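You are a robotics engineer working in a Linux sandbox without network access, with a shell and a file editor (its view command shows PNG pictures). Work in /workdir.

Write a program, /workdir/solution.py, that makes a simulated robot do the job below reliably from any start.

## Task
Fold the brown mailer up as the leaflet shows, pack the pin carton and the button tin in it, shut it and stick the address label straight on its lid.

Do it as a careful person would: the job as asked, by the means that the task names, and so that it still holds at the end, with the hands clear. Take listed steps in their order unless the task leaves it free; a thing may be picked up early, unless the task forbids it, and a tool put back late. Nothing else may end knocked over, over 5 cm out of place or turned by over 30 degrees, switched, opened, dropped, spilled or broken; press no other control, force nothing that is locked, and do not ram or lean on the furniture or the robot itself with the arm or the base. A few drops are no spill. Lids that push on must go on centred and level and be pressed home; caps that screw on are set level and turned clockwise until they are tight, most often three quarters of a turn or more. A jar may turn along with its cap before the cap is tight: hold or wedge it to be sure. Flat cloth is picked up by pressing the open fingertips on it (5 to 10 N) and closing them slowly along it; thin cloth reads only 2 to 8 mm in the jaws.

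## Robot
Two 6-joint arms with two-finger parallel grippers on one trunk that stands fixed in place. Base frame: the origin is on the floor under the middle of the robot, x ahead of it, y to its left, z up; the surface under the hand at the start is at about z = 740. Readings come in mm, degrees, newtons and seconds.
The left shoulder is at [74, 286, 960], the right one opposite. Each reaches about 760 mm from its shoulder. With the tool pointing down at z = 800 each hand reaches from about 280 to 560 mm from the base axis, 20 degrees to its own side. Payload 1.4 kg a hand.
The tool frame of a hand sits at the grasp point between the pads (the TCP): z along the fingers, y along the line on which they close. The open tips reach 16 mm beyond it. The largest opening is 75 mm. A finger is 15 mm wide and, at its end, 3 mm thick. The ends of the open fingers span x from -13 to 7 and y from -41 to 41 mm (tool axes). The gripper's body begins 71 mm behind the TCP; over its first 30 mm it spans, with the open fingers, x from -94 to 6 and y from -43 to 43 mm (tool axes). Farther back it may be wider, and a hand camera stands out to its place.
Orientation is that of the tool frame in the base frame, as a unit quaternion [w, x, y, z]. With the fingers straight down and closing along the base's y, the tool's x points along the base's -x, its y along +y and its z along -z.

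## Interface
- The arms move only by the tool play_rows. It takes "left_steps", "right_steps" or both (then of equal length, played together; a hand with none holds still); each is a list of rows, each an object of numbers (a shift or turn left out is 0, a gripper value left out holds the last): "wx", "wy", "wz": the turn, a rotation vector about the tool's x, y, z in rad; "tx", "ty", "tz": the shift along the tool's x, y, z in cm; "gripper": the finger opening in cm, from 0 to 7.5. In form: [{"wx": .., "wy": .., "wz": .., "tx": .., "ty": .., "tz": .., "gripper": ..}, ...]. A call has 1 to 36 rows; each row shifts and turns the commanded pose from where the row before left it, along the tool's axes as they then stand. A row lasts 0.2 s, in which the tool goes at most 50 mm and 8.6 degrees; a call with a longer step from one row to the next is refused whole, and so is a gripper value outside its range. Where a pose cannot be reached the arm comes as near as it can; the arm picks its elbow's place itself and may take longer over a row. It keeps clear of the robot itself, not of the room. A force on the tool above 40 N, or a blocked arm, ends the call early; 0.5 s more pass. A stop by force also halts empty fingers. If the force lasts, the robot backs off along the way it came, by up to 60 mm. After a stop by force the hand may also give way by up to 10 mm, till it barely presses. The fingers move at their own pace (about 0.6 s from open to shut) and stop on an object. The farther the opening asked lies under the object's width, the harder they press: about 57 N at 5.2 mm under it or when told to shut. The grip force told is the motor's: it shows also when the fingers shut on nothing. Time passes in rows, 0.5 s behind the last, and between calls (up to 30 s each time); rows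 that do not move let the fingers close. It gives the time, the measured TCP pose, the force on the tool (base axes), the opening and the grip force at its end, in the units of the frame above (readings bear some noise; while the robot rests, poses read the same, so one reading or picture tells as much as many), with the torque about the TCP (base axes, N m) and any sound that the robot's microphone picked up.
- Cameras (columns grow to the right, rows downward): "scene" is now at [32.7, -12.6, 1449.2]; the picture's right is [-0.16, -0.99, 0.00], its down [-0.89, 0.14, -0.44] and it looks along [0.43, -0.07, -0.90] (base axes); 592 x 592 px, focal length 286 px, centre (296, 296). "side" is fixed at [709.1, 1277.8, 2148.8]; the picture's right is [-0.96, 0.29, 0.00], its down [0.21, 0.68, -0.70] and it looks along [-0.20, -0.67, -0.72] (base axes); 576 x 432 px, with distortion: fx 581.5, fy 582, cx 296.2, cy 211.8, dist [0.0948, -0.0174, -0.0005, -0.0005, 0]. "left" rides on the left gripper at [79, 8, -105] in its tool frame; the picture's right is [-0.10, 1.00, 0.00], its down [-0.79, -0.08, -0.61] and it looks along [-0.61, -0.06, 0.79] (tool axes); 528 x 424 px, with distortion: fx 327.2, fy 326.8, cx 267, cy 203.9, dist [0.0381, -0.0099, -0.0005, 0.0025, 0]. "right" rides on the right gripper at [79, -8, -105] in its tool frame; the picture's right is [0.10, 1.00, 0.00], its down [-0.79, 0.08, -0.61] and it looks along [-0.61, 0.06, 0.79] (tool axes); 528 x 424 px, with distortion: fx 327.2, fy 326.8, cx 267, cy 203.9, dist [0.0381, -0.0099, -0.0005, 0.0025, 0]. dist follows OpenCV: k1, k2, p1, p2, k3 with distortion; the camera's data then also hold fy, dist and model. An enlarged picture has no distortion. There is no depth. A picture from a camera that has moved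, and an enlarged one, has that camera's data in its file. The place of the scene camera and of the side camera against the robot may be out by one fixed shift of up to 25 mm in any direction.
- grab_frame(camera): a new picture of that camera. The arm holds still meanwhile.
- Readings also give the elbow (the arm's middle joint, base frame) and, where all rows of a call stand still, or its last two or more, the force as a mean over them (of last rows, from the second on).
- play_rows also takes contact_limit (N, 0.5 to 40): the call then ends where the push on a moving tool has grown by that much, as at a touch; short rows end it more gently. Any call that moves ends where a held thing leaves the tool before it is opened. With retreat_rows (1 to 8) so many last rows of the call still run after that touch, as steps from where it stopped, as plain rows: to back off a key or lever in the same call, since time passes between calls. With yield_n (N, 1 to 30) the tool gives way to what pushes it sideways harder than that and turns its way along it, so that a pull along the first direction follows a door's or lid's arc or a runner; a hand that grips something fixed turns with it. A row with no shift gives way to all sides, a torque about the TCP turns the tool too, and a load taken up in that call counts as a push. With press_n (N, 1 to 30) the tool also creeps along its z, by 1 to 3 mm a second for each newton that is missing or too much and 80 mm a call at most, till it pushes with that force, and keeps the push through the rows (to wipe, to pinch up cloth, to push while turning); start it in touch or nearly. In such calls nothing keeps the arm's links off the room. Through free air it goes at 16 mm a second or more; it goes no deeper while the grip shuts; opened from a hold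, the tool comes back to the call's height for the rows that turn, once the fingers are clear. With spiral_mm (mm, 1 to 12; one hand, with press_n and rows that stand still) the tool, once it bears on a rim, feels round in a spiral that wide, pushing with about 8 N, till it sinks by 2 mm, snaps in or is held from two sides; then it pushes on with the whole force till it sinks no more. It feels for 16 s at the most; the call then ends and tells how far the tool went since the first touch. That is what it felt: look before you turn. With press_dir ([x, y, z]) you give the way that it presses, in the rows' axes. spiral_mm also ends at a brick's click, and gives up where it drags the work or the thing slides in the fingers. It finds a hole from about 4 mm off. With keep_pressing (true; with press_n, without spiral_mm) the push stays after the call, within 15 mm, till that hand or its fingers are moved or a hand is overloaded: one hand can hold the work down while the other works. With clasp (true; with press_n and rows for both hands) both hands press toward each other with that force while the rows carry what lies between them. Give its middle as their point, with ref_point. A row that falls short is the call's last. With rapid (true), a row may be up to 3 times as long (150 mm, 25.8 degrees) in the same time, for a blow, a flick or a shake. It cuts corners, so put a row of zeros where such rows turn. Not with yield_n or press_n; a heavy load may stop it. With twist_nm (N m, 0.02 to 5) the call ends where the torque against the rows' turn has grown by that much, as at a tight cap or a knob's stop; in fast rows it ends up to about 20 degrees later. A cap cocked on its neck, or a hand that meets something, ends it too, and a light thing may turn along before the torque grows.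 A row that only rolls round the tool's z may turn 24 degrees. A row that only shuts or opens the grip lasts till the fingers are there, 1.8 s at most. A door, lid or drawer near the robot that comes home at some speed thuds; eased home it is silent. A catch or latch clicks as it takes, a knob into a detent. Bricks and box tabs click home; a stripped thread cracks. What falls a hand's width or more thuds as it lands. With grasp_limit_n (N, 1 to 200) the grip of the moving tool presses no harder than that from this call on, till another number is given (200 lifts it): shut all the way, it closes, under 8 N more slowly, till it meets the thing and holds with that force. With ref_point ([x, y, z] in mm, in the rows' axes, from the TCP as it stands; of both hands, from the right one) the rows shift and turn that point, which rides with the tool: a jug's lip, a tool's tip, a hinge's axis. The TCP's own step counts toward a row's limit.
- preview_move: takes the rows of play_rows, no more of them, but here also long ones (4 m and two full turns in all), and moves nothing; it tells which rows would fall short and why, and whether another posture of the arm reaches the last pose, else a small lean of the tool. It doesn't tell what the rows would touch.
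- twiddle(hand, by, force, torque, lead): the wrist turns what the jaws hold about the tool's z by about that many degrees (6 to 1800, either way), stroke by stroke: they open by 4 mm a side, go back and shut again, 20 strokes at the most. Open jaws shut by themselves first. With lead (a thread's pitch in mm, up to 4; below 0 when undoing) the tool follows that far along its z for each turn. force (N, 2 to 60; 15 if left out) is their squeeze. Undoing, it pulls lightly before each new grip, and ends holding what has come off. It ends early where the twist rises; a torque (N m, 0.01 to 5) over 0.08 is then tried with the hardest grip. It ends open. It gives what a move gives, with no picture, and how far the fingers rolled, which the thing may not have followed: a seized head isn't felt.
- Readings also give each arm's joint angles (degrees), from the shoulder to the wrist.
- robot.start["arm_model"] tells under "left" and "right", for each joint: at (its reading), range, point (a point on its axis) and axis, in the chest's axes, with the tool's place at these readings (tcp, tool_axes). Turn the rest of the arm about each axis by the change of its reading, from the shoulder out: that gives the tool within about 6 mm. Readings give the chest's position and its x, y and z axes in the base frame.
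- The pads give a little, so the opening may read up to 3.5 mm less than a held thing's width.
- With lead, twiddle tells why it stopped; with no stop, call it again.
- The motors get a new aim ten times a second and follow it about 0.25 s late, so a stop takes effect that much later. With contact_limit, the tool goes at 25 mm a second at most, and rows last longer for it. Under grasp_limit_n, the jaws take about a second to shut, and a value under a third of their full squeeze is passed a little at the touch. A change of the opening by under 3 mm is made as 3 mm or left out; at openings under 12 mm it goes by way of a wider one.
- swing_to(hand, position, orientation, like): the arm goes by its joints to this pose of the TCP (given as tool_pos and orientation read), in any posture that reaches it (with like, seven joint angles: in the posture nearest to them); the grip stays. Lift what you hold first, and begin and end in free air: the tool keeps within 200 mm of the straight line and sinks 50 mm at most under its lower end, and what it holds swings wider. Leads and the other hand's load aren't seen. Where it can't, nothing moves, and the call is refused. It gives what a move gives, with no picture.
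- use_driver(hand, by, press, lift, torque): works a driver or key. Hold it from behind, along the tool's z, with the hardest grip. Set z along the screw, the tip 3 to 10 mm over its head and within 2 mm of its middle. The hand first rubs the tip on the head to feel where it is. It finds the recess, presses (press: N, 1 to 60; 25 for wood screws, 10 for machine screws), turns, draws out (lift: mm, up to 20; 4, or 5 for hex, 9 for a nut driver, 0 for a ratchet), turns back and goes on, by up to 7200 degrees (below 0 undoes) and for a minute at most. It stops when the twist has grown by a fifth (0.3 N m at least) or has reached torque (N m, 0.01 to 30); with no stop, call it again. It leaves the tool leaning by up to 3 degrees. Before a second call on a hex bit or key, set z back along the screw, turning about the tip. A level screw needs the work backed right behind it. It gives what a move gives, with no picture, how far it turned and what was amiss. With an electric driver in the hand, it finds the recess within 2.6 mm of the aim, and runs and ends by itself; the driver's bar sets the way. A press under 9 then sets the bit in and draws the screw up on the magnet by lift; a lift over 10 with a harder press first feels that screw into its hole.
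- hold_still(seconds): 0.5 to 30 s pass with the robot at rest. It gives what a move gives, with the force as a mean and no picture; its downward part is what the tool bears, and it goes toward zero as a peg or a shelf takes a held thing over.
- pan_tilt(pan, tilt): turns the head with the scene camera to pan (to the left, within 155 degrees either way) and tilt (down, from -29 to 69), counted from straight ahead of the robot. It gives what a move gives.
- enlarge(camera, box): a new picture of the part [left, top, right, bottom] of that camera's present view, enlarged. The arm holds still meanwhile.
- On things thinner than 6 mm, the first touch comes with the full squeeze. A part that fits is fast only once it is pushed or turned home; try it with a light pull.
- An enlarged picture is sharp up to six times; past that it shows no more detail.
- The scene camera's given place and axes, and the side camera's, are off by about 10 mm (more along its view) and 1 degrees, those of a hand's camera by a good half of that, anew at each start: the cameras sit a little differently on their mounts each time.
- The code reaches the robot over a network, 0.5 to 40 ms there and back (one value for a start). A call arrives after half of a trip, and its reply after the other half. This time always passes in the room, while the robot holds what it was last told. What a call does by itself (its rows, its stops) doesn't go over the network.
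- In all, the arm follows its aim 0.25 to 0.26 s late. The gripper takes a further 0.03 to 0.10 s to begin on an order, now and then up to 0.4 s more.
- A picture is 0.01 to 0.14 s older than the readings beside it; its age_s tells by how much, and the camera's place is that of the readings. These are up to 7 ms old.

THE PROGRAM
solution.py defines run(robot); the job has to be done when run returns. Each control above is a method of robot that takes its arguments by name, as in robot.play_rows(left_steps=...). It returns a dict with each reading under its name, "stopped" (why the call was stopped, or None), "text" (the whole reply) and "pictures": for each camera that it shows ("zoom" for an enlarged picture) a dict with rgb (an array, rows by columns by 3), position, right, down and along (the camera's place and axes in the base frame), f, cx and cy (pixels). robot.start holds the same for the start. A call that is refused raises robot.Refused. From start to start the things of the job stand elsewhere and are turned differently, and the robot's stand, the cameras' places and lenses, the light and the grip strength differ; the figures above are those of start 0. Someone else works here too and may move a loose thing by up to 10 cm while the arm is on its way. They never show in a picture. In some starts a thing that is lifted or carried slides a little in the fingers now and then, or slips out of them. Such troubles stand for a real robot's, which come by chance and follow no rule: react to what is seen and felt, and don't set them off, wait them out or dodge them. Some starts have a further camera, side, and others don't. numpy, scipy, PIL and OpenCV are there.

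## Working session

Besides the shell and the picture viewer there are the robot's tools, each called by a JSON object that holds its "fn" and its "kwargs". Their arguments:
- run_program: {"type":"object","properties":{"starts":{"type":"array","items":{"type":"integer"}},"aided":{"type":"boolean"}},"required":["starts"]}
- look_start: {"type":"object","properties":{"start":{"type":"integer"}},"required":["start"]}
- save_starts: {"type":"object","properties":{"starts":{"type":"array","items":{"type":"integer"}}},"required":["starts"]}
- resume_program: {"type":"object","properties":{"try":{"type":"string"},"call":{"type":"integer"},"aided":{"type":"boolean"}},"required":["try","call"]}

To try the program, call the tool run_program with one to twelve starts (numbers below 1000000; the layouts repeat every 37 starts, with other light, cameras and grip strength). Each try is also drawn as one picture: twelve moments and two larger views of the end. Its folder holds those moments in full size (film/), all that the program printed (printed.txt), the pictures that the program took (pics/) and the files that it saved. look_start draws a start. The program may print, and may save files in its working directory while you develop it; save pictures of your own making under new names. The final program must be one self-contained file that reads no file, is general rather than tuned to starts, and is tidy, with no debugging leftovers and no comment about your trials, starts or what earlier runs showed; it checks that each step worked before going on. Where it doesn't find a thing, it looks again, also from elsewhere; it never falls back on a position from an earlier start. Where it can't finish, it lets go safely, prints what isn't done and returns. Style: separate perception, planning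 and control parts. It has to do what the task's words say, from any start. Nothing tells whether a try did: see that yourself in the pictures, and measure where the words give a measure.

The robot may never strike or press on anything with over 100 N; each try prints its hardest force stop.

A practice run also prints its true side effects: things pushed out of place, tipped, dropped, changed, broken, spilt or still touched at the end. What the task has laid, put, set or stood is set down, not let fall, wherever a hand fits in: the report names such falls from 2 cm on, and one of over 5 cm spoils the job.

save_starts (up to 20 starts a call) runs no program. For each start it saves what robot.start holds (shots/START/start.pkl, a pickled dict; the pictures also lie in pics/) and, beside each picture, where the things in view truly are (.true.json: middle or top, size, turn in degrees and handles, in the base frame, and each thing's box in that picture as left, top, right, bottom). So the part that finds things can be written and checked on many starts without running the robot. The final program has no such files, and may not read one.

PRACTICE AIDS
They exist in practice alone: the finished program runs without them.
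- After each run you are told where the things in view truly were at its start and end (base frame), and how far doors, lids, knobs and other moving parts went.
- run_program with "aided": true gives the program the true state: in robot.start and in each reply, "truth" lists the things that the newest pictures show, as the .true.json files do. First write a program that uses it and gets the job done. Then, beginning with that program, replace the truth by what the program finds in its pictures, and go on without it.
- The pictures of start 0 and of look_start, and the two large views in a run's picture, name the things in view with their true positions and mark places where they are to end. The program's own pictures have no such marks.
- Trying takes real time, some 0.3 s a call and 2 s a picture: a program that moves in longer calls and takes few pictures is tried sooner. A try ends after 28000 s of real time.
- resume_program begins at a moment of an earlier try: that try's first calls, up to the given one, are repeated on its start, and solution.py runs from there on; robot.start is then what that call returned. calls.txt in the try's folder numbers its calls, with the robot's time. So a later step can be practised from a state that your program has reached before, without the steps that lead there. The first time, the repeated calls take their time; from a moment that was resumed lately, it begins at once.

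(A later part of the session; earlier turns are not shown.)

```bash
cd /workdir && for s in 39 44 74; do echo == $s; n=$(grep -n "address label err" runs/143_start$s/trace.txt | sed -n 2p | cut -d: -f1); sed -n "$n,\$p" runs/143_start$s/trace.txt | grep -E "LB=|fit|  do" | sed 's/F=\[[^]]*\]//; s/ B=\[[^]]*\],0//' | cut -c1-150; done
```

```text
== 39
  do r z=[ 0.1  0.8 -0.5] at=[ 175. -111.  106.] n=8 
   fit label 306 d [5.5 4.3 0. ] [ 0.   0.  -6.4] q=0.98 err [8.8 5.7 0. ] -5.6 tilt 0
876 t=2237 r tip=[180 -57 82] e=[-1 -0 -1]  w=12 LB=[180 -30 78],-5,0 
877 t=2240 r tip=[180 -56 83] e=[-1 1 1]  w=0 LB=[181 -28 82],-5,0 
878 t=2244 r tip=[182 -43 130] e=[-0 -1 -2]  w=0 LB=[182 -22 111],-5,38 
879 t=2249 l tip=[-420 -151 252] e=[0 1 -0]  w=75 LB=[182 -22 111],-4,38 
880 t=2251 r tip=[23 -12 147] e=[2 2 -0]  w=0 LB=[23 9 127],-1,42 
883 t=2256 l tip=[-194 -29 272] e=[-1 2 -0]  w=75 r tip=[23 -13 148] e=[1 1 -0] F=[5 -1 1] w=0 LB=[23 8 127],-2,42 
884 t=2258 r tip=[24 -12 115] e=[2 0 -0]  w=0 LB=[22 8 94],-2,42 
   fit label 309 d [ 2.3 -4.2 -4.4] [-3.4  0.2  6.4] q=0.96 err [ 3.8 -0.6  2.1] 6.3 tilt 42
888 t=2260 r tip=[17 -9 114] e=[0 1 -1]  w=0 LB=[18 12 94],-5,42 
   fit label 312 d [ 3.2 -1.4 -4.3] [-3.9 -0.1  3.6] q=0.95 err [3.  0.6 0.3] 4.3 tilt 42
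892 t=2266 r tip=[21 -23 68] e=[1 2 5]  w=0 LB=[21 5 67],-5,3 
893 t=2270 l tip=[29 18 110] e=[-0 -0 1]  w=0 r tip=[21 -23 68] e=[-1 3 4] F=[1 -1 4] w=0 LB=[21 4 66],-5,3 
894 t=2274 l tip=[28 19 61] e=[3 2 8]  w=0 r tip=[21 -23 67] e=[-1 3 4] F=[2 -2 4] w=0 LB=[21 4 66],-4,2 
895 t=2277 r tip=[24 -21 69] e=[2 0 -0]  w=14 LB=[21 3 64],-4,3 
896 t=2282 r tip=[21 -73 94] e=[1 1 -2]  w=14 LB=[21 1 59],-4,3 
   fit label 319 d [-0.1  1.5  2.5] [-0.  -0.  -3.9] q=0.97 err [ 0.4  0.9 -0.4] 0.6 tilt 3
  do l z=[ 0.7  0.2 -0.7] at=[ -4.  29. 124.] n=52 
913 t=2318 l tip=[8 4 61] e=[15 17 17]  w=0 LB=[21 2 59],-4,3 
915 t=2328 l tip=[5 -30 60] e=[16 18 18]  w=0 LB=[21 2 58],-5,3 
917 t=2340 l tip=[37 16 62] e=[14 14 18]  w=0 LB=[20 2 58],-5,3 
918 t=2345 l tip=[36 -2 61] e=[15 16 18]  w=0 LB=[20 2 58],-5,3 
919 t=2350 l tip=[33 -19 60] e=[17 17 18]  w=0 LB=[20 2 58],-4,3 
920 t=2355 l tip=[30 -39 59] e=[17 17 19]  w=0 LB=[21 2 58],-5,3 
   fit label 329 d [-0.3  1.3  2.1] [ 0.   0.  -4.3] q=0.98 err [0.4 0.4 0.3] 0.8 tilt 3
== 44
  do r z=[ 0.2  0.8 -0.5] at=[ 180. -108.  106.] n=8 
   fit label 400 d [-1.8  3.8  0. ] [ 0.   0.  -0.5] q=0.98 err [ 1.7 -0.7  0. ] -0.6 tilt 0
1185 t=3084 r tip=[194 -58 82] e=[0 -0 -0]  w=12 LB=[198 -26 78],-14,0 
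1186 t=3087 r tip=[193 -57 84] e=[-0 1 2]  w=0 LB=[198 -24 82],-14,1 
1187 t=3091 r tip=[197 -45 131] e=[-0 -0 -0]  w=0 LB=[199 -19 111],-14,38 
1189 t=3099 r tip=[22 -6 155] e=[1 2 0]  w=0 LB=[21 14 130],-1,49 
1192 t=3105 l tip=[-215 -44 253] e=[-2 2 -1]  w=75 r tip=[22 -7 154] e=[2 2 -0] F=[5 -1 0] w=0 LB=[21 14 129],-1,49 
1193 t=3107 r tip=[23 -6 121] e=[2 0 -0]  w=0 LB=[20 14 96],-1,49 
   fit label 403 d [ 6.1  3.6 -6.2] [-3.7 -0.6  2.5] q=0.95 err [ 9.3  0.6 -3.3] 3.5 tilt 49
1197 t=3109 r tip=[14 -6 121] e=[0 2 -0]  w=0 LB=[14 14 97],-4,48 
   fit label 406 d [ 0.  -0.2 -3.5] [-2.5  0.1  8. ] q=0.94 err [ 1.5 -1.   2. ] 7.3 tilt 48
1201 t=3110 r tip=[16 -8 122] e=[0 0 0]  w=0 LB=[18 13 97],-7,48 
   fit label 409 d [-0.5  0.4 -3.1] [-3.3 -0.1  3.5] q=0.93 err [ 0.9 -1.   1.4] 4.0 tilt 48
1205 t=3112 r tip=[19 -9 120] e=[1 -1 -2]  w=0 LB=[20 10 95],-5,48 
   fit label 412 d [ 1.1  1.  -5.2] [-2.4 -0.2  8. ] q=0.92 err [ 5.  -0.8  0.1] 6.8 tilt 48
1209 t=3114 r tip=[15 -6 122] e=[-0 0 0]  w=0 LB=[18 15 98],-7,48 
   fit label 415 d [ 2.1 -2.  -3.4] [-2.8 -0.5  5.2] q=0.95 err [ 3.9 -2.7  2.4] 5.0 tilt 48
1213 t=3120 r tip=[21 -24 71] e=[-0 4 7]  w=0 LB=[21 6 69],-6,4 
1214 t=3125 l tip=[26 16 113] e=[-1 1 1]  w=0 r tip=[20 -24 71] e=[-1 5 6] F=[0 -1 6] w=0 LB=[20 6 68],-6,3 
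1215 t=3129 l tip=[27 15 62] e=[11 -1 13]  w=0 r tip=[21 -24 70] e=[-1 5 6] F=[1 -1 5] w=0 LB=[21 6 67],-5,2 
1216 t=3132 r tip=[23 -23 70] e=[1 0 1]  w=14 LB=[21 5 65],-5,2 
1217 t=3137 r tip=[16 -75 93] e=[0 0 -2]  w=14 LB=[20 3 58],-5,2 
   fit label 422 d [0.5 2.8 1.4] [ 0.   0.  -4.8] q=0.96 err [ 2.2 -0.2 -0.5] 0.0 tilt 3
  do r z=[-0.2 -0.1 -1. ] at=[ -0.  30. 125.] n=52 
1234 t=3172 r tip=[2 0 59] e=[-1 5 8]  w=0 LB=[20 3 58],-5,3 
1235 t=3176 r tip=[2 -14 59] e=[-1 7 9]  w=0 LB=[20 3 58],-5,3 
1236 t=3180 r tip=[2 -27 58] e=[-1 9 9]  w=0 LB=[21 3 58],-5,3 
1239 t=3193 r tip=[38 3 59] e=[-1 3 8]  w=0 LB=[21 3 58],-5,3 
1240 t=3197 r tip=[38 -11 59] e=[-1 5 8]  w=0 LB=[21 3 58],-5,3 
1241 t=3200 r tip=[38 -25 58] e=[-1 7 9]  w=0 LB=[21 2 58],-5,3 
   fit label 432 d [-0.1  2.8  2. ] [-0.   0.  -5.2] q=0.97 err [ 0.1 -0.5  0.2] 0.0 tilt 3
== 74
  do l z=[ 0.6  0.  -0.8] at=[ -4.   0. 132.] n=8 
  do r z=[-0.5  0.5 -0.7] at=[ 481. -239.  115.] n=8 
   fit label 272 d [-0.8  0.8  0. ] [0.  0.  0.4] q=0.98 err [-0.2 -1.6  0. ] -0.4 tilt 0
788 t=2024 r tip=[443 -209 85] e=[-1 -1 -0]  w=12 LB=[426 -185 81],33,0 
789 t=2027 r tip=[443 -208 87] e=[-1 -0 2]  w=0 LB=[425 -183 84],32,0 
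790 t=2032 r tip=[430 -187 150] e=[-0 -1 -0]  w=0 LB=[417 -171 126],32,49 
791 t=2037 r tip=[24 -19 141] e=[1 -1 -0]  w=0 LB=[21 6 123],0,36 
794 t=2041 l tip=[-193 -39 272] e=[1 -1 -0]  w=75 r tip=[23 -19 142] e=[1 -0 1] F=[1 -0 0] w=0 LB=[21 7 124],-1,35 
795 t=2043 r tip=[24 -17 111] e=[1 -0 2]  w=0 LB=[20 8 91],-1,36 
   fit label 275 d [ 0.2  2.4 -3.5] [-3.7 -1.4  4.5] q=0.92 err [1.1 1.8 0.7] 5.0 tilt 36
799 t=2044 r tip=[20 -18 112] e=[-0 1 4]  w=0 LB=[19 9 93],-5,35 
   fit label 278 d [ 0.6  1.9 -2.7] [-4.3 -0.3  3. ] q=0.96 err [-0.5  0.5  1.4] 3.8 tilt 35
803 t=2049 r tip=[22 -26 68] e=[1 3 4]  w=0 LB=[20 4 64],-4,3 
804 t=2054 l tip=[23 22 113] e=[-1 1 0]  w=0 LB=[20 4 65],-4,3 
805 t=2058 l tip=[22 22 62] e=[13 8 16]  w=0 LB=[20 4 64],-4,3 
807 t=2066 r tip=[18 -77 97] e=[0 -0 -1]  w=14 LB=[21 2 60],-4,3 
808 t=2070 l tip=[24 20 110] e=[-0 -1 -3]  w=0 LB=[20 2 59],-4,3 
   fit label 285 d [0.6 2.  1.2] [ 0.  -0.  -4.5] q=0.98 err [ 0.1  0.9 -0.7] -0.7 tilt 3
  do l z=[-0.1  0.7 -0.7] at=[  3.  25. 124.] n=52 
827 t=2118 l tip=[-0 -29 58] e=[7 17 14]  w=0 LB=[20 2 58],-4,3 
831 t=2139 l tip=[32 -14 58] e=[4 14 13]  w=0 LB=[20 2 58],-4,3 
   fit label 295 d [-0.1  1.6  1.1] [ 0.   0.  -4.3] q=0.99 err [-0.6  0.1  0.3] -0.4 tilt 3
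```

```bash
cd /workdir && wc -l src/*.py && cat src/h_job.py
```

```text
   339 src/a_geom.py
   166 src/b_model.py
   371 src/c_see.py
   172 src/c_track.py
   451 src/d_plan.py
   619 src/e_strokes.py
   184 src/f_control.py
   324 src/g_hands.py
   350 src/h_job.py
  2976 total


# =========================================================================== control: the job

class Job:
    """Does the steps one after the other, and looks after each whether it has worked."""

    def __init__(self, robot):
        self.motion, self.world = Motion(robot), World()
        self.arms = self.motion.arms
        self.planner = Planner(self.world, self.arms)
        self.hands = Hands(self.motion, Eyes(robot, self.arms), self.planner)
        self.lookout = Lookout(self.hands)
        self.packed = []  # the corners of the items in the mailer, against its base
        self.tried = 0  # strokes made so far for the step in hand

    @property
    def mailer(self):
        return self.world.mailer

    def slide(self, route):
        """Slide the mailer along a route, as far as the hands can go; where they get nowhere is shunned from then on."""
        before, (plan, place) = self.mailer, self.planner.tow(route)
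        if plan:
            done = self.hands.perform(plan)
        else:
            strokes, place = self.planner.drag(route)
            if not strokes:
                self.planner.shunned.extend(route[1:])
                return
            done = self.hands.drag(strokes)
        if done:
            self.world.mailer = self.mailer.but(place)
        self.lookout.look()
        if self.mailer.offset(before) < 5:
            self.planner.shunned.append(route[-1])

    def attempts(self, count):
        """Count some attempts, with more and more liberty to do things in another way."""
        for attempt in range(count):
            self.planner.whim = 5 * attempt
            yield attempt

    def prepare(self, what, ways, **options):
        """A plan for one of the strokes that ways gives, the mailer being slid to where it can be made."""
        self.planner.shunned.clear()
        for _ in range(10):
            strokes, holds = ways()
            plan = self.planner.here(strokes, holds, **options)
            if plan:
                return plan
            route = self.planner.route(strokes, holds, 24, **options)
            if route is None:
                break
            self.slide(route)
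            self.planner.whim += 3
        raise Trouble("there is no room on the table for " + what)

    def level(self):
        """A mailer that has tipped onto its lid is patted down; if it tips again, its back wall is folded further."""
        for attempt in range(3):
            if self.mailer["rear"] > 4:
                self.hands.perform(self.prepare("setting the mailer down", lambda: (
                    wall_pushes(self.mailer.but(rear=0), "back", 100) if attempt else (pats(self.mailer), None))))
                self.lookout.look()

    def achieve(self, what, done, ways, tries=6):
        """Repeat the strokes that ways gives until done says so."""
        for self.tried in self.attempts(tries):
            self.level()
            if done():
                return
            self.hands.perform(self.prepare(what, ways))
            self.lookout.look()
        if not done():
            raise Trouble(what + " did not work")

    def set_up(self):
        self.lookout.calibrate()
        self.lookout.survey()
        self.lookout.look()

    def lay_out(self):
        """Turn the flat mailer so that its front is about towards the robot; later steps slide it on as they need."""
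        for _ in self.attempts(6):
            route = self.planner.route(front_folds(self.mailer.but(front=45), [59]))
            if route is None or norm((route[-1] - route[0]) * [1, 1, 3]) < 70:
                return
            self.slide(route)

    def raise_walls(self):
        """The back wall is half raised first, as a low lid tips the mailer and an upright one is in the hands' way."""
        def lift(name, least):
            self.achieve(f"lifting the {name} wall", lambda: self.mailer[name] > least,
                         lambda: (lifts(self.mailer, name), None), 8)

        def push(name, least, top):
            self.achieve(f"folding the {name} wall", lambda: self.mailer[name] > least,
                         lambda: wall_pushes(self.mailer, name, top + min(2 * self.tried, 7)))
        lift("back", 27)
        lift("front", 39)
        self.achieve("folding the front wall", lambda: self.mailer["front"] > 62, lambda: (front_folds(self.mailer), None), 4)
        push("back", 42, 100)
        push("front", 75, 149)
        push("back", 83, 149)

    def turn_ears(self):
        for name in ("back_earR", "front_earR", "back_earL", "front_earL"):
            self.achieve("turning an ear in", lambda: self.mailer[name] > 68,
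                         lambda: ear_pushes(self.mailer, name), 6)

    def close_sides(self):
        for letter in "LRLR":
            if not self.mailer.side_is_home(letter):
                self.close_side(letter)

    def close_side(self, letter):
        """A side that looks closed, but whose tabs were not heard to click, is pressed twice more."""
        def done():
            return self.mailer.side_is_home(letter) and (self.motion.clicks > clicks or len(pressings) > 1)

        def ways():
            for ear in ("back_ear" + letter, "front_ear" + letter):
                if self.mailer[ear] < 58:
                    return ear_pushes(self.mailer, ear)
            if self.mailer["outer" + letter] < 32:
                return side_lifts(self.mailer, letter)
            lean = self.mailer["back"] + self.mailer["lid"] / 2
            loose = not any(map(self.mailer.side_is_home, "LR"))
            if loose and not 84.5 < lean < 90 and not {self.tried - 2, self.tried - 1} <= settings:
                settings.add(self.tried)
                return back_settings(self.mailer)
            if self.mailer.side_is_home(letter):
                pressings.add(self.tried)
            return roll_overs(self.mailer, letter)
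        settings, pressings, clicks = set(), set(), self.motion.clicks
        self.achieve("closing a side", done, ways, 10)

    def pack(self, name, x, squeeze):
        """Set an item down in the mailer, x to the right of its middle, holding it with a force of squeeze."""
        def picks(arm):
            plans = {pitch: self.planner.here(item_picks(self.mailer, things[name], pitch, squeeze), spare=[name], arms=[arm])
                     for pitch in ITEM_PITCHES}
            return {pitch: plan for pitch, plan in plans.items() if plan}

        def ways():
            drops.update({drop: pitch for pitch in pitches for drop in item_drops(self.mailer, name, item_grip(pitch), squeeze, x)})
            return list(drops), None

        def in_place(arm):
            return confirmed or self.lookout.still_at(arm, name, things[name].T)

        things = self.world.things
        for attempt in self.attempts(10):
            before, drops = things[name], {}
            self.lookout.find_item(name)
            confirmed = attempt > 0 and gap(before.T, things[name].T)[0] < 5
            if self.mailer.holds(things[name]):
                item = things.pop(name)
                self.packed.append(apply(inverse(self.mailer.base) @ item.T, item.outline))
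                return
            arm = max(self.arms, key=lambda arm: len(picks(arm)))
            pitches = list(picks(arm))
            if pitches:
                drop = self.prepare("packing", ways, spare=ITEMS, arms=[arm])
                self.hands.make_way(arm, self.mailer.base @ drop.stroke.poses)
                pick = picks(arm).get(drops[drop.stroke])
                if pick and self.hands.perform(pick, check=in_place):
                    self.transfer(name, pick, x, squeeze)
            elif attempt % 2 == 0 and norm((self.mailer.place - self.planner.HANDY)[:2]) > 130:  # it may be in the hand's way
                route = self.planner.route(item_drops(self.mailer, name, item_grip(ITEM_PITCHES[1]), squeeze, x), away=80)
                if route is not None:
                    self.slide(route)
            else:
                plan, shift = self.planner.fetch(name)
                if self.hands.perform(plan, check=in_place):
                    things[name] = things[name].at(frame(shift) @ things[name].T)
        raise Trouble(f"packing the {name} did not work")

    def transfer(self, name, pick, x, squeeze):
        """Carry an item that has been picked up into the mailer; if that cannot be done, put it back."""
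        arm, base, item = pick.arm, self.mailer.base, self.world.things.pop(name)
        grip = inverse(item.T) @ base @ pick.stroke.work[-1].pose
        try:
            self.set_down(arm, name, grip, x, squeeze)
            T = arm.pose @ inverse(grip)
            item = item.at(level_frame([*T[:2, 3], bearing(T[:3, 0])], item.T[2, 3]))
        except Trouble:
            self.hands.carry(arm, base @ pick.stroke.poses[-1], item_load(name, grip))
            self.motion.follow(arm, pick.stroke.work[::-1], base)
        finally:
            self.world.things[name] = item
        self.hands.busy.discard(arm)

    def set_down(self, arm, name, grip, x, squeeze):
        """Lower a held item into the mailer and let go of it, unless it slips out on the way."""
        def holding():
            return abs(arm.opening - ITEMS[name][1]) < 6

        def planned(grip):
            return self.planner.here(item_drops(self.mailer, name, grip, squeeze, x, floor), spare=ITEMS, arms=[arm])

        floor = ITEM_HEIGHT * any((corners[:, 0] * np.sign(x)).max() > 4 for corners in self.packed)
        for _ in range(4):
            plan = planned(grip)
            if not (holding() and plan):
                break
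            self.hands.make_way(arm, self.mailer.base @ plan.stroke.poses)
            arrived = self.hands.carry(arm, self.mailer.base @ plan.stroke.poses[0], item_load(name, grip))
            if arrived and self.hands.mailer_stays(arm):
                drop = (planned(self.lookout.grip_on(arm, name, grip)) or plan).stroke
                if holding() and self.motion.follow(arm, [step._replace(opening=0) for step in drop.work], self.mailer.base):
                    self.hands.finish(arm, drop)
                    return
        if arm.opening > 8:
            raise Trouble(f"the {name} cannot be set down")

    def fold_wing(self, letter):
        self.achieve("folding a wing", lambda: self.mailer["wing" + letter] > 90 - 2 * self.tried,
                     lambda: (wing_folds(self.mailer, letter), wall_holds(self.mailer, self.mailer)), 4)

    def fold_tuck(self):
        """The tuck flap is to keep enough of its fold to be guided in, and enough spring to keep the lid shut."""
        self.achieve("folding the tuck flap", lambda: self.mailer["tuck"] > 57 - self.tried,
                     lambda: tuck_folds(self.mailer, 112 + 3 * self.tried))

    def shut_lid(self):
        def ways():
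            if self.mailer["lid"] > 63 and self.mailer["tuck"] > 85:
                return lid_presses(self.mailer), None
            return lid_raisings(self.mailer) if self.mailer["lid"] > 30 else tuck_ins(self.mailer)
        self.achieve("shutting the lid", lambda: self.mailer["lid"] > 87, ways, 6)

    def take_label(self):
        """Peel the label off its feeder; gives the hand's grip on it and the plan for pressing it on, or None."""
        def picks(arm):
            plans = {grip: self.planner.here(label_picks(self.mailer, label, grip), spare=["feeder"], arms=[arm])
                     for grip in LABEL_GRIPS}
            return {grip: plan for grip, plan in plans.items() if plan}

        def ways():
            lays.update({lay: grip for grip in grips for lay in label_lays(self.mailer, grip, grips[grip].stroke.merit)})
            return label_dabs(self.mailer, [(0, 22)]), list(lays)

        def in_place(arm):
            return self.tried > 0 and gap(before, label)[0] < 5 or self.lookout.still_at(arm, "label", label)

        before = self.world.label
        self.lookout.find_label()
        label, lays = self.world.label, {}
        arm = max(self.arms, key=lambda arm: len(picks(arm)))
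        grips = picks(arm)
        if not grips:
            raise Trouble("the label is out of reach")
        plan = self.prepare("sticking the label on", ways, arms=[self.planner.other(arm)])
        pick = picks(arm).get(lays[plan.hold])
        if pick and (self.hands.perform(pick, check=in_place) or arm.opening < 3):
            return lays[plan.hold], plan
        return None

    def lay_label(self, grip, plan):
        """Bring the held label square over its place, lay it on and press it, and let go; False if it is not in the hand."""
        presser, press, arm, lay = plan
        move, load = np.eye(4), TIP + [[-30, 0, LABEL_FREE], [30, 0, LABEL_FREE]]
        for _ in range(3):
            self.hands.make_way(arm, self.mailer.base @ lay.poses)
            if self.hands.carry(arm, self.mailer.base @ lay.poses[0], load) and self.hands.mailer_stays(arm):
                break
        self.hands.travel(presser, self.planner.vantage(presser, 20))
        for _ in range(5):
            self.motion.follow(arm, [lay.work[1]._replace(exact=False)], move @ self.mailer.base)
            label = self.lookout.label_in(arm, grip)
            if label is None:
                self.hands.back_off(arm)
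                return False
            more = squaring(self.mailer, label)
            far, angle = gap(label, more @ label)
            if far < 4 and angle < 1.2:
                break
            move = blend(move, more @ move, 0.8)
        if self.hands.work(arm, lay.work[2:], move):
            pressing = self.hands.begin(presser, press)
            self.hands.finish(arm, lay, move)
            if pressing:
                self.hands.finish(presser, press)
        return True

    def stick_label(self):
        spots, taken = list(product((-18, 18), (34, 17, 0, -17, -35))), None
        for self.tried in self.attempts(5):
            if self.lookout.label_on_lid() is None:
                try:
                    taken = self.take_label()
                except Trouble:
                    if not taken:  # else it may still cling to a finger
                        raise
                if taken:
                    self.lay_label(*taken)
                self.lookout.look()
            elif self.hands.perform(self.prepare("pressing the label on", lambda: (label_dabs(self.mailer, spots), None))):
                self.lookout.look()
                label = self.lookout.label_on_lid()
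                if label is not None and abs(bearing(label[:3, 0])) < 6:
                    return
                break
        raise Trouble("the label does not lie straight on the lid")

    def stand_clear(self):
        self.hands.let_go()
        for arm in self.arms:
            self.hands.go(arm, self.planner.parked(arm))

    def steps(self):
        """What is to be done, in the leaflet's order."""
        return {
            "finding the things": self.set_up,
            "laying the mailer out": self.lay_out,
            "raising the front and back walls": self.raise_walls,
            "turning the ears in": self.turn_ears,
            "closing the sides": self.close_sides,
            "packing the button tin": lambda: self.pack("button tin", 34, 12),
            "packing the pin carton": lambda: self.pack("pin carton", -32, 6),
            "folding the right wing": lambda: self.fold_wing("R"),
            "folding the tuck flap": self.fold_tuck,
            "folding the left wing": lambda: self.fold_wing("L"),
            "shutting the lid": self.shut_lid,
            "sticking the label on": self.stick_label,
            "seeing that the lid stays shut": self.shut_lid,
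        }


def run(robot):
    job, troubles = Job(robot), (Trouble, robot.Refused)
    left = job.steps()
    try:
        for name, step in list(left.items()):
            try:
                step()
            except troubles:
                job.hands.let_go()
                if job.lookout.seen:
                    job.lookout.look()
                step()
            del left[name]
    except troubles as trouble:
        print(f"Stopped: {trouble}. Not done: {', '.join(left)}.")
    try:
        job.stand_clear()
    except troubles as trouble:
        print(f"The hands are not parked: {trouble}.")
```

```bash
cd /workdir && cat src/g_hands.py
```

```text
# =========================================================================== control: working with the hands

class Hands:
    """Carries plans out."""

    def __init__(self, motion, eyes, planner):
        self.motion, self.eyes, self.planner = motion, eyes, planner
        self.world, self.arms, self.busy = planner.world, planner.arms, planner.busy

    def way_to(self, arm, goal, opening, load=None):
        """Rows that lead through free air to the joint readings goal; the other arm is parked if it bars the way."""
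        try:
            return np.vstack([arm.aim, self.planner.path(arm, goal, opening, load)])
        except Trouble:
            other = self.planner.other(arm)
            if other in self.busy:
                raise
            self.motion.glide(other, self.planner.path(other, self.planner.parked(other), other.opening), other.opening)
            return np.vstack([arm.aim, self.planner.path(arm, goal, opening, load)])

    def travel(self, arm, goal, opening=75):
        """Take an arm through free air to the joint readings goal."""
        for _ in range(2):
            if np.abs(goal - arm.aim).max() < 1e-3:
                return
            narrow = min(opening, arm.opening)
            rows = self.way_to(arm, goal, narrow)
            if self.motion.glide(arm, np.vstack([rows[1:], goal]), [narrow] * (len(rows) - 1) + [opening]):
                return self.motion.trim(arm, 0.7)
            self.motion.glide(arm, rows[norm(rows - arm.q).argmin()::-1][:4], narrow)
        raise Trouble(f"the {arm.hand} arm is blocked")

    def carry(self, arm, pose, load):
        """Take a hand and the points of its load to a pose; False if the robot stopped on the way."""
        self.busy.add(arm)
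        return self.motion.glide(arm, self.way_to(arm, arm.reach(pose)[0], arm.opening, load)[1:], 0, carrying=True)

    def park(self, arm):
        self.travel(arm, self.planner.parked(arm))

    def make_way(self, arm, poses):
        """Park the other arm if it stands where an arm is to go."""
        other = self.planner.other(arm)
        if other not in self.busy and apart(arm.balls(arm.reach(poses)[0], 75), other.standing).min() < 50:
            self.park(other)

    def go(self, arm, goal):
        self.make_way(arm, arm.pose_at(goal))
        self.travel(arm, goal)

    def back_off(self, arm):
        """Let go, and draw the fingers out."""
        opening = min(75, arm.opening + 16) if arm.opening > 1.2 else 0
        self.busy.discard(arm)
        for _ in range(3):
            self.motion.play({arm: [(arm.aim, opening)] * 3})
            if self.motion.glide(arm, self.planner.way_out(arm), opening):
                return

    def let_go(self):
        for arm in sorted(self.busy, key=lambda arm: -arm.pose[2, 3]):
            self.back_off(arm)

    def work(self, arm, steps, move=np.eye(4)):
        """Follow steps that are given against the mailer's base, displaced by a move, and back off if that fails."""
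        done = self.motion.follow(arm, steps, move @ self.world.mailer.base)
        if not done:
            self.back_off(arm)
        return done

    def mailer_stays(self, arm):
        """Glance at the mailer before a hand touches it; False if it has been moved by more than a stroke can allow for."""
        before = self.world.mailer
        views = [self.eyes.view(camera, widened(before.corners, 110)) for camera in islice(self.eyes.fixed, 1)]
        self.world.mailer = displaced(views + [self.eyes.view(arm.hand)], before)
        return self.world.mailer.offset(before) < 18

    def begin(self, arm, stroke, check=None):
        """Bring a hand to a stroke's first step and, if check agrees there, do its work; if False, the hand is clear."""
        try:
            self.travel(arm, arm.reach(self.world.mailer.base @ stroke.poses[0])[0], stroke.openings[0])
        except Trouble:
            return False
        if check and not check(arm):
            return False
        self.busy.add(arm)
        return self.work(arm, stroke.work[1:])

    def finish(self, arm, stroke, move=np.eye(4)):
        done = self.work(arm, stroke.leave, move)
        self.busy.discard(arm)
        return done

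    def perform(self, plan, check=None):
        """Do a stroke, with the other hand holding the mailer or out of the way; False if it was broken off.

        check tells a hand that has come near whether its goal is still in place, if that is not the mailer.
        """
        world, before, (arm, stroke, helper, hold) = self.world, self.world.mailer, plan
        check = check or self.mailer_stays

        def expect(step):
            folds = step.shape.folds if step.shape else {}
            world.mailer = world.mailer.but(**{name: angle for name, angle in folds.items() if angle != before[name]})

        self.make_way(helper or arm, before.base @ (hold or stroke).poses)
        if hold:
            if not self.begin(helper, hold, check):
                return False
            expect(hold.work[-1])
        pressed = hold and len(hold.footing)
        done = self.begin(arm, stroke, None if pressed else check) and self.finish(arm, stroke)
        if done:
            expect(stroke.leave[-1])
        if hold:
            self.make_way(helper, before.base @ hold.poses)
            self.finish(helper, hold)
            expect(hold.leave[-1])
        world.mailer = world.mailer.but(heel=0)
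        return done

    def drag(self, strokes):
        """Slide the mailer under the fingertips of both hands."""
        self.make_way(self.arms[0], self.world.mailer.base @ strokes[self.arms[0]].poses[:3])
        pressing = list(takewhile(lambda arm: self.begin(arm, strokes[arm], self.mailer_stays), self.arms))
        base = self.world.mailer.base

        def catching_up(arm):
            last, rest = strokes[arm].leave[-4:-2]
            lag = (apply(last.pose, TIP) - apply(inverse(base) @ arm.pose, TIP)) * [1, 1, 0]
            return [last._replace(pose=frame(unit(lag) * min(norm(lag), 30)) @ last.pose), rest]
        done = (len(pressing) == 2 and self.motion.follow_together({arm: strokes[arm].leave[:-3] for arm in pressing}, base)
                and self.motion.follow_together({arm: catching_up(arm) for arm in pressing}, base))
        for arm in pressing:
            if done:
                self.work(arm, strokes[arm].leave[-2:])
            else:
                self.back_off(arm)
        self.busy.clear()
        return done


# =========================================================================== control: looking about

class Lookout:
    """Brings the cameras to where they see something, and keeps the world up to date."""

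    def __init__(self, hands):
        self.eyes, self.hands, self.planner, self.world, self.arms = hands.eyes, hands, hands.planner, hands.world, hands.arms
        self.seen = None  # the mailer at the last look

    def watch(self, aside=0):
        """Put both hands where their cameras overlook the mailer."""
        goals = {arm: self.planner.vantage(arm, aside) for arm in self.arms}
        for arm in sorted(goals, key=lambda arm: -apart(arm.balls(goals[arm], 75), self.planner.other(arm).standing)[0]):
            self.hands.go(arm, goals[arm])

    def overviews(self):
        """Views of the table, first from the fixed cameras and then from the hands as they go over it."""
        for camera in self.eyes.fixed:
            yield self.eyes.view(camera, rectangle(700, 1400) + [500, 0, TABLE])
        for (x, y), arm in product(((430, 330), (430, 80), (300, 480), (560, 400)), self.arms):
            self.hands.go(arm, self.planner.looks_down(arm, np.array([x, y * arm.side, TABLE]), (400, 460))[0])
            yield self.eyes.view(arm.hand)

    def find_blank(self):
        """Find the flat mailer in some overview, and make sure of it with the hands' cameras."""
        world = self.world
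        for view in self.overviews():
            guess, share = locate([view], Mailer([410, 40, 0]), 270, 180)
            if share > 0.25:
                world.mailer = guess
                self.watch()
                world.mailer = locate([self.eyes.view(hand) for hand in HANDS], guess, 180, 180)[0]
                self.watch()
                if any(self.sight_blank(hand, 90)[1] is not None for hand in HANDS):
                    return
        raise Trouble("the mailer is not to be seen")

    def sight_blank(self, hand, within):
        """The frame of a hand's camera against the flat mailer, with its covariance."""
        mailer, view = self.world.mailer, self.eyes.view(hand)
        view.T = mailer.base @ inverse(locate([view], mailer, within, 0)[0].base) @ view.T
        spread = camera_by_blank(view, mailer)
        return inverse(mailer.base) @ view.T, spread

    def aligned(self, camera):
        """A view of a fixed camera, with the frame in which it sees the flat mailer at its place."""
        mailer, T = self.world.mailer, self.eyes.fixed[camera]
        for within in (300, 60):
            view = self.eyes.view(camera, widened(mailer.corners, within), T)
            aim_at_blank(view, mailer, within)
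            T = view.T
        camera_by_blank(view, mailer)
        return view

    def calibrate(self):
        """Measure the errors of the arms and of the cameras, with the flat mailer as the target, which has to lie still."""
        def bearings():
            return unit(apply(inverse(self.aligned("scene").T), self.world.mailer.corners))

        self.watch()
        for _ in range(3):
            self.find_blank()
            for arm in self.arms:
                self.hands.park(arm)
            before = bearings()
            self.measure_arms()
            if norm(bearings() - before).max() < 0.0015:
                break
        for camera, told in list(self.eyes.fixed.items()):
            self.eyes.fixed[camera] = self.aligned(camera).T
            far, angle = gap(told, self.eyes.fixed[camera])
            if far > 100 or angle > 6:
                del self.eyes.fixed[camera], self.eyes.lenses[camera]

    def measure_arms(self):
        world, sightings = self.world, []
        for arm in self.arms:
            for count, q in enumerate(self.planner.round_trip(arm, apply(world.mailer.base, 50 * EY), 12)):
                self.hands.travel(arm, q)
                camera, spread = self.sight_blank(arm.hand, 90 if count < 4 else 45)
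                if spread is not None:
                    sightings.append(Sighting(arm, arm.q, arm.way, camera, spread))
                    if count in (0, 3):
                        world.mailer = calibrate(self.arms, sightings, world.mailer)
            self.hands.park(arm)
        world.mailer = calibrate(self.arms, sightings, world.mailer)

    def survey(self):
        """Find the table's edge and all that stands on it."""
        views = list(islice(self.overviews(), len(self.eyes.fixed) + 2))
        self.world.edge = find_table_edge(views)
        self.world.things["leaflet"] = find_leaflet(views) or self.world.things["leaflet"]
        self.find_label()
        for name in ITEMS:
            self.find_item(name)

    def spot(self, view, name, near, within):
        view.hide(self.world.things["leaflet"])
        return find_thing(view, name, near, within)

    def find(self, name, z, last, tolerance):
        """Frame of a thing, which is looked for from close by: where it was last seen, then wherever it seems to be."""
        def guesses():
            if last is not None:
                yield np.r_[last[:2, 3], z]
            for view in self.overviews():
                T, error = self.spot(view, name, [420, 0, z], 680)
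                if error < 18:
                    yield T[:3, 3]

        for near in guesses():
            arm = self.planner.nearest(near)
            for q in self.planner.looks_down(arm, near, (240, 290)):
                self.hands.go(arm, q)
                view = self.eyes.view(arm.hand, widened(near[None], 130))
                T, error = self.spot(view, name, near, 150)
                if error < tolerance:
                    fitted, share = fit_thing([view], name, T, [0, 0, 3, 5, 5, 0])
                    if share > 0.6:
                        return fitted if name in ITEMS else T
        raise Trouble(f"the {name} is not to be seen")

    def find_item(self, name):
        world, last = self.world, self.world.things.get(name)
        packed = last is not None and world.mailer.holds(last)
        T = self.find(name, TABLE + ITEM_HEIGHT / 2 + CARD * packed, last and last.T, 16)
        world.things[name] = Prism(T, rectangle(*ITEMS[name]), ITEM_HEIGHT)

    def find_label(self):
        world = self.world
        world.label = self.find("label", TABLE + FEEDER_HEIGHT, world.label, 5)
        world.things["feeder"] = Prism(world.label @ frame([0, 28, -FEEDER_HEIGHT / 2]), rectangle(120, 143), FEEDER_HEIGHT)

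    def still_at(self, arm, name, T):
        """Whether a hand that has come near a thing sees it where it was."""
        seen, share = fit_thing([self.eyes.view(arm.hand, widened(T[None, :3, 3], 110))], name, T, [0, 0, 8, 15, 15, 0])
        far, angle = gap(T, seen)
        return share > 0.6 and far < (9 if name in ITEMS else 16) and angle < 9

    def grip_on(self, arm, name, grip):
        """The tool's frame against the item that it holds, which may have slid between the fingers."""
        view, T = self.eyes.view(arm.hand), arm.pose @ inverse(grip)
        away = np.sign((T - view.T)[:3, 3] @ T[:3, 0])  # the far half of its top mirrors the room
        view.hide(Prism(T @ frame(40 * away * EX), rectangle(90, 70), ITEM_HEIGHT))
        seen, share = fit_thing([view], name, T, [0, 1.5, 0, 8, 1, 2])
        return inverse(seen) @ arm.pose if share > 0.6 else grip

    def label_in(self, arm, grip):
        """Frame of the label that a hand holds over the mailer, or None if it is not there."""
        world, T = self.world, arm.pose @ inverse(peeled(0, 0, *grip))
        points = widened(np.vstack([world.mailer.corners, T[:3, 3]]), 40)
        views = [self.eyes.view(camera, points) for camera in self.eyes.lenses if camera != arm.hand]
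        box = fit_shape(views, world.mailer, {}, (4, 3, 2))
        T, share = fit_thing(views, "label", T, [6, 3, 6, 8, 8, 5])
        return world.mailer.base @ inverse(box.base) @ T if share > 0.6 else None

    def label_on_lid(self):
        """Frame of the label against its place on the lid, or None if it is not seen there."""
        seat = self.world.mailer.base @ label_seat(self.world.mailer)
        views = [self.eyes.view(camera, widened(seat[None, :3, 3], 110)) for camera in self.eyes.lenses]
        T, share = fit_thing(views, "label", seat, [0, 0, 8, 15, 15, 2])
        return inverse(seat) @ T if share > 0.6 and gap(seat, T)[0] < 60 else None

    def look(self):
        """See where the mailer is and how it is folded; if it is not made out, look again from elsewhere."""
        world, around, best = self.world, 60, (0.6, None)
        for aside in (0, 20, -25, 35, 0):
            self.watch(aside)
            views = [self.eyes.view(camera, widened(world.mailer.corners, around)) for camera in self.eyes.lenses]
            mailer, share = track(views, self.seen or world.mailer, world.mailer)
            if share > 0.75 and mailer.offset(world.mailer) < 70 and around == 60:
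                best = share, mailer
                break
            if share > 0.6:
                best, world.mailer, around = max(best, (share, mailer), key=lambda each: each[0]), world.mailer.but(mailer.place), 60
            else:
                world.mailer, around = locate(views, world.mailer, 240, 180)[0], 220 if around == 60 else 60
        if best[1] is None:
            raise Trouble("the mailer cannot be made out")
        self.seen = world.mailer = best[1]
```

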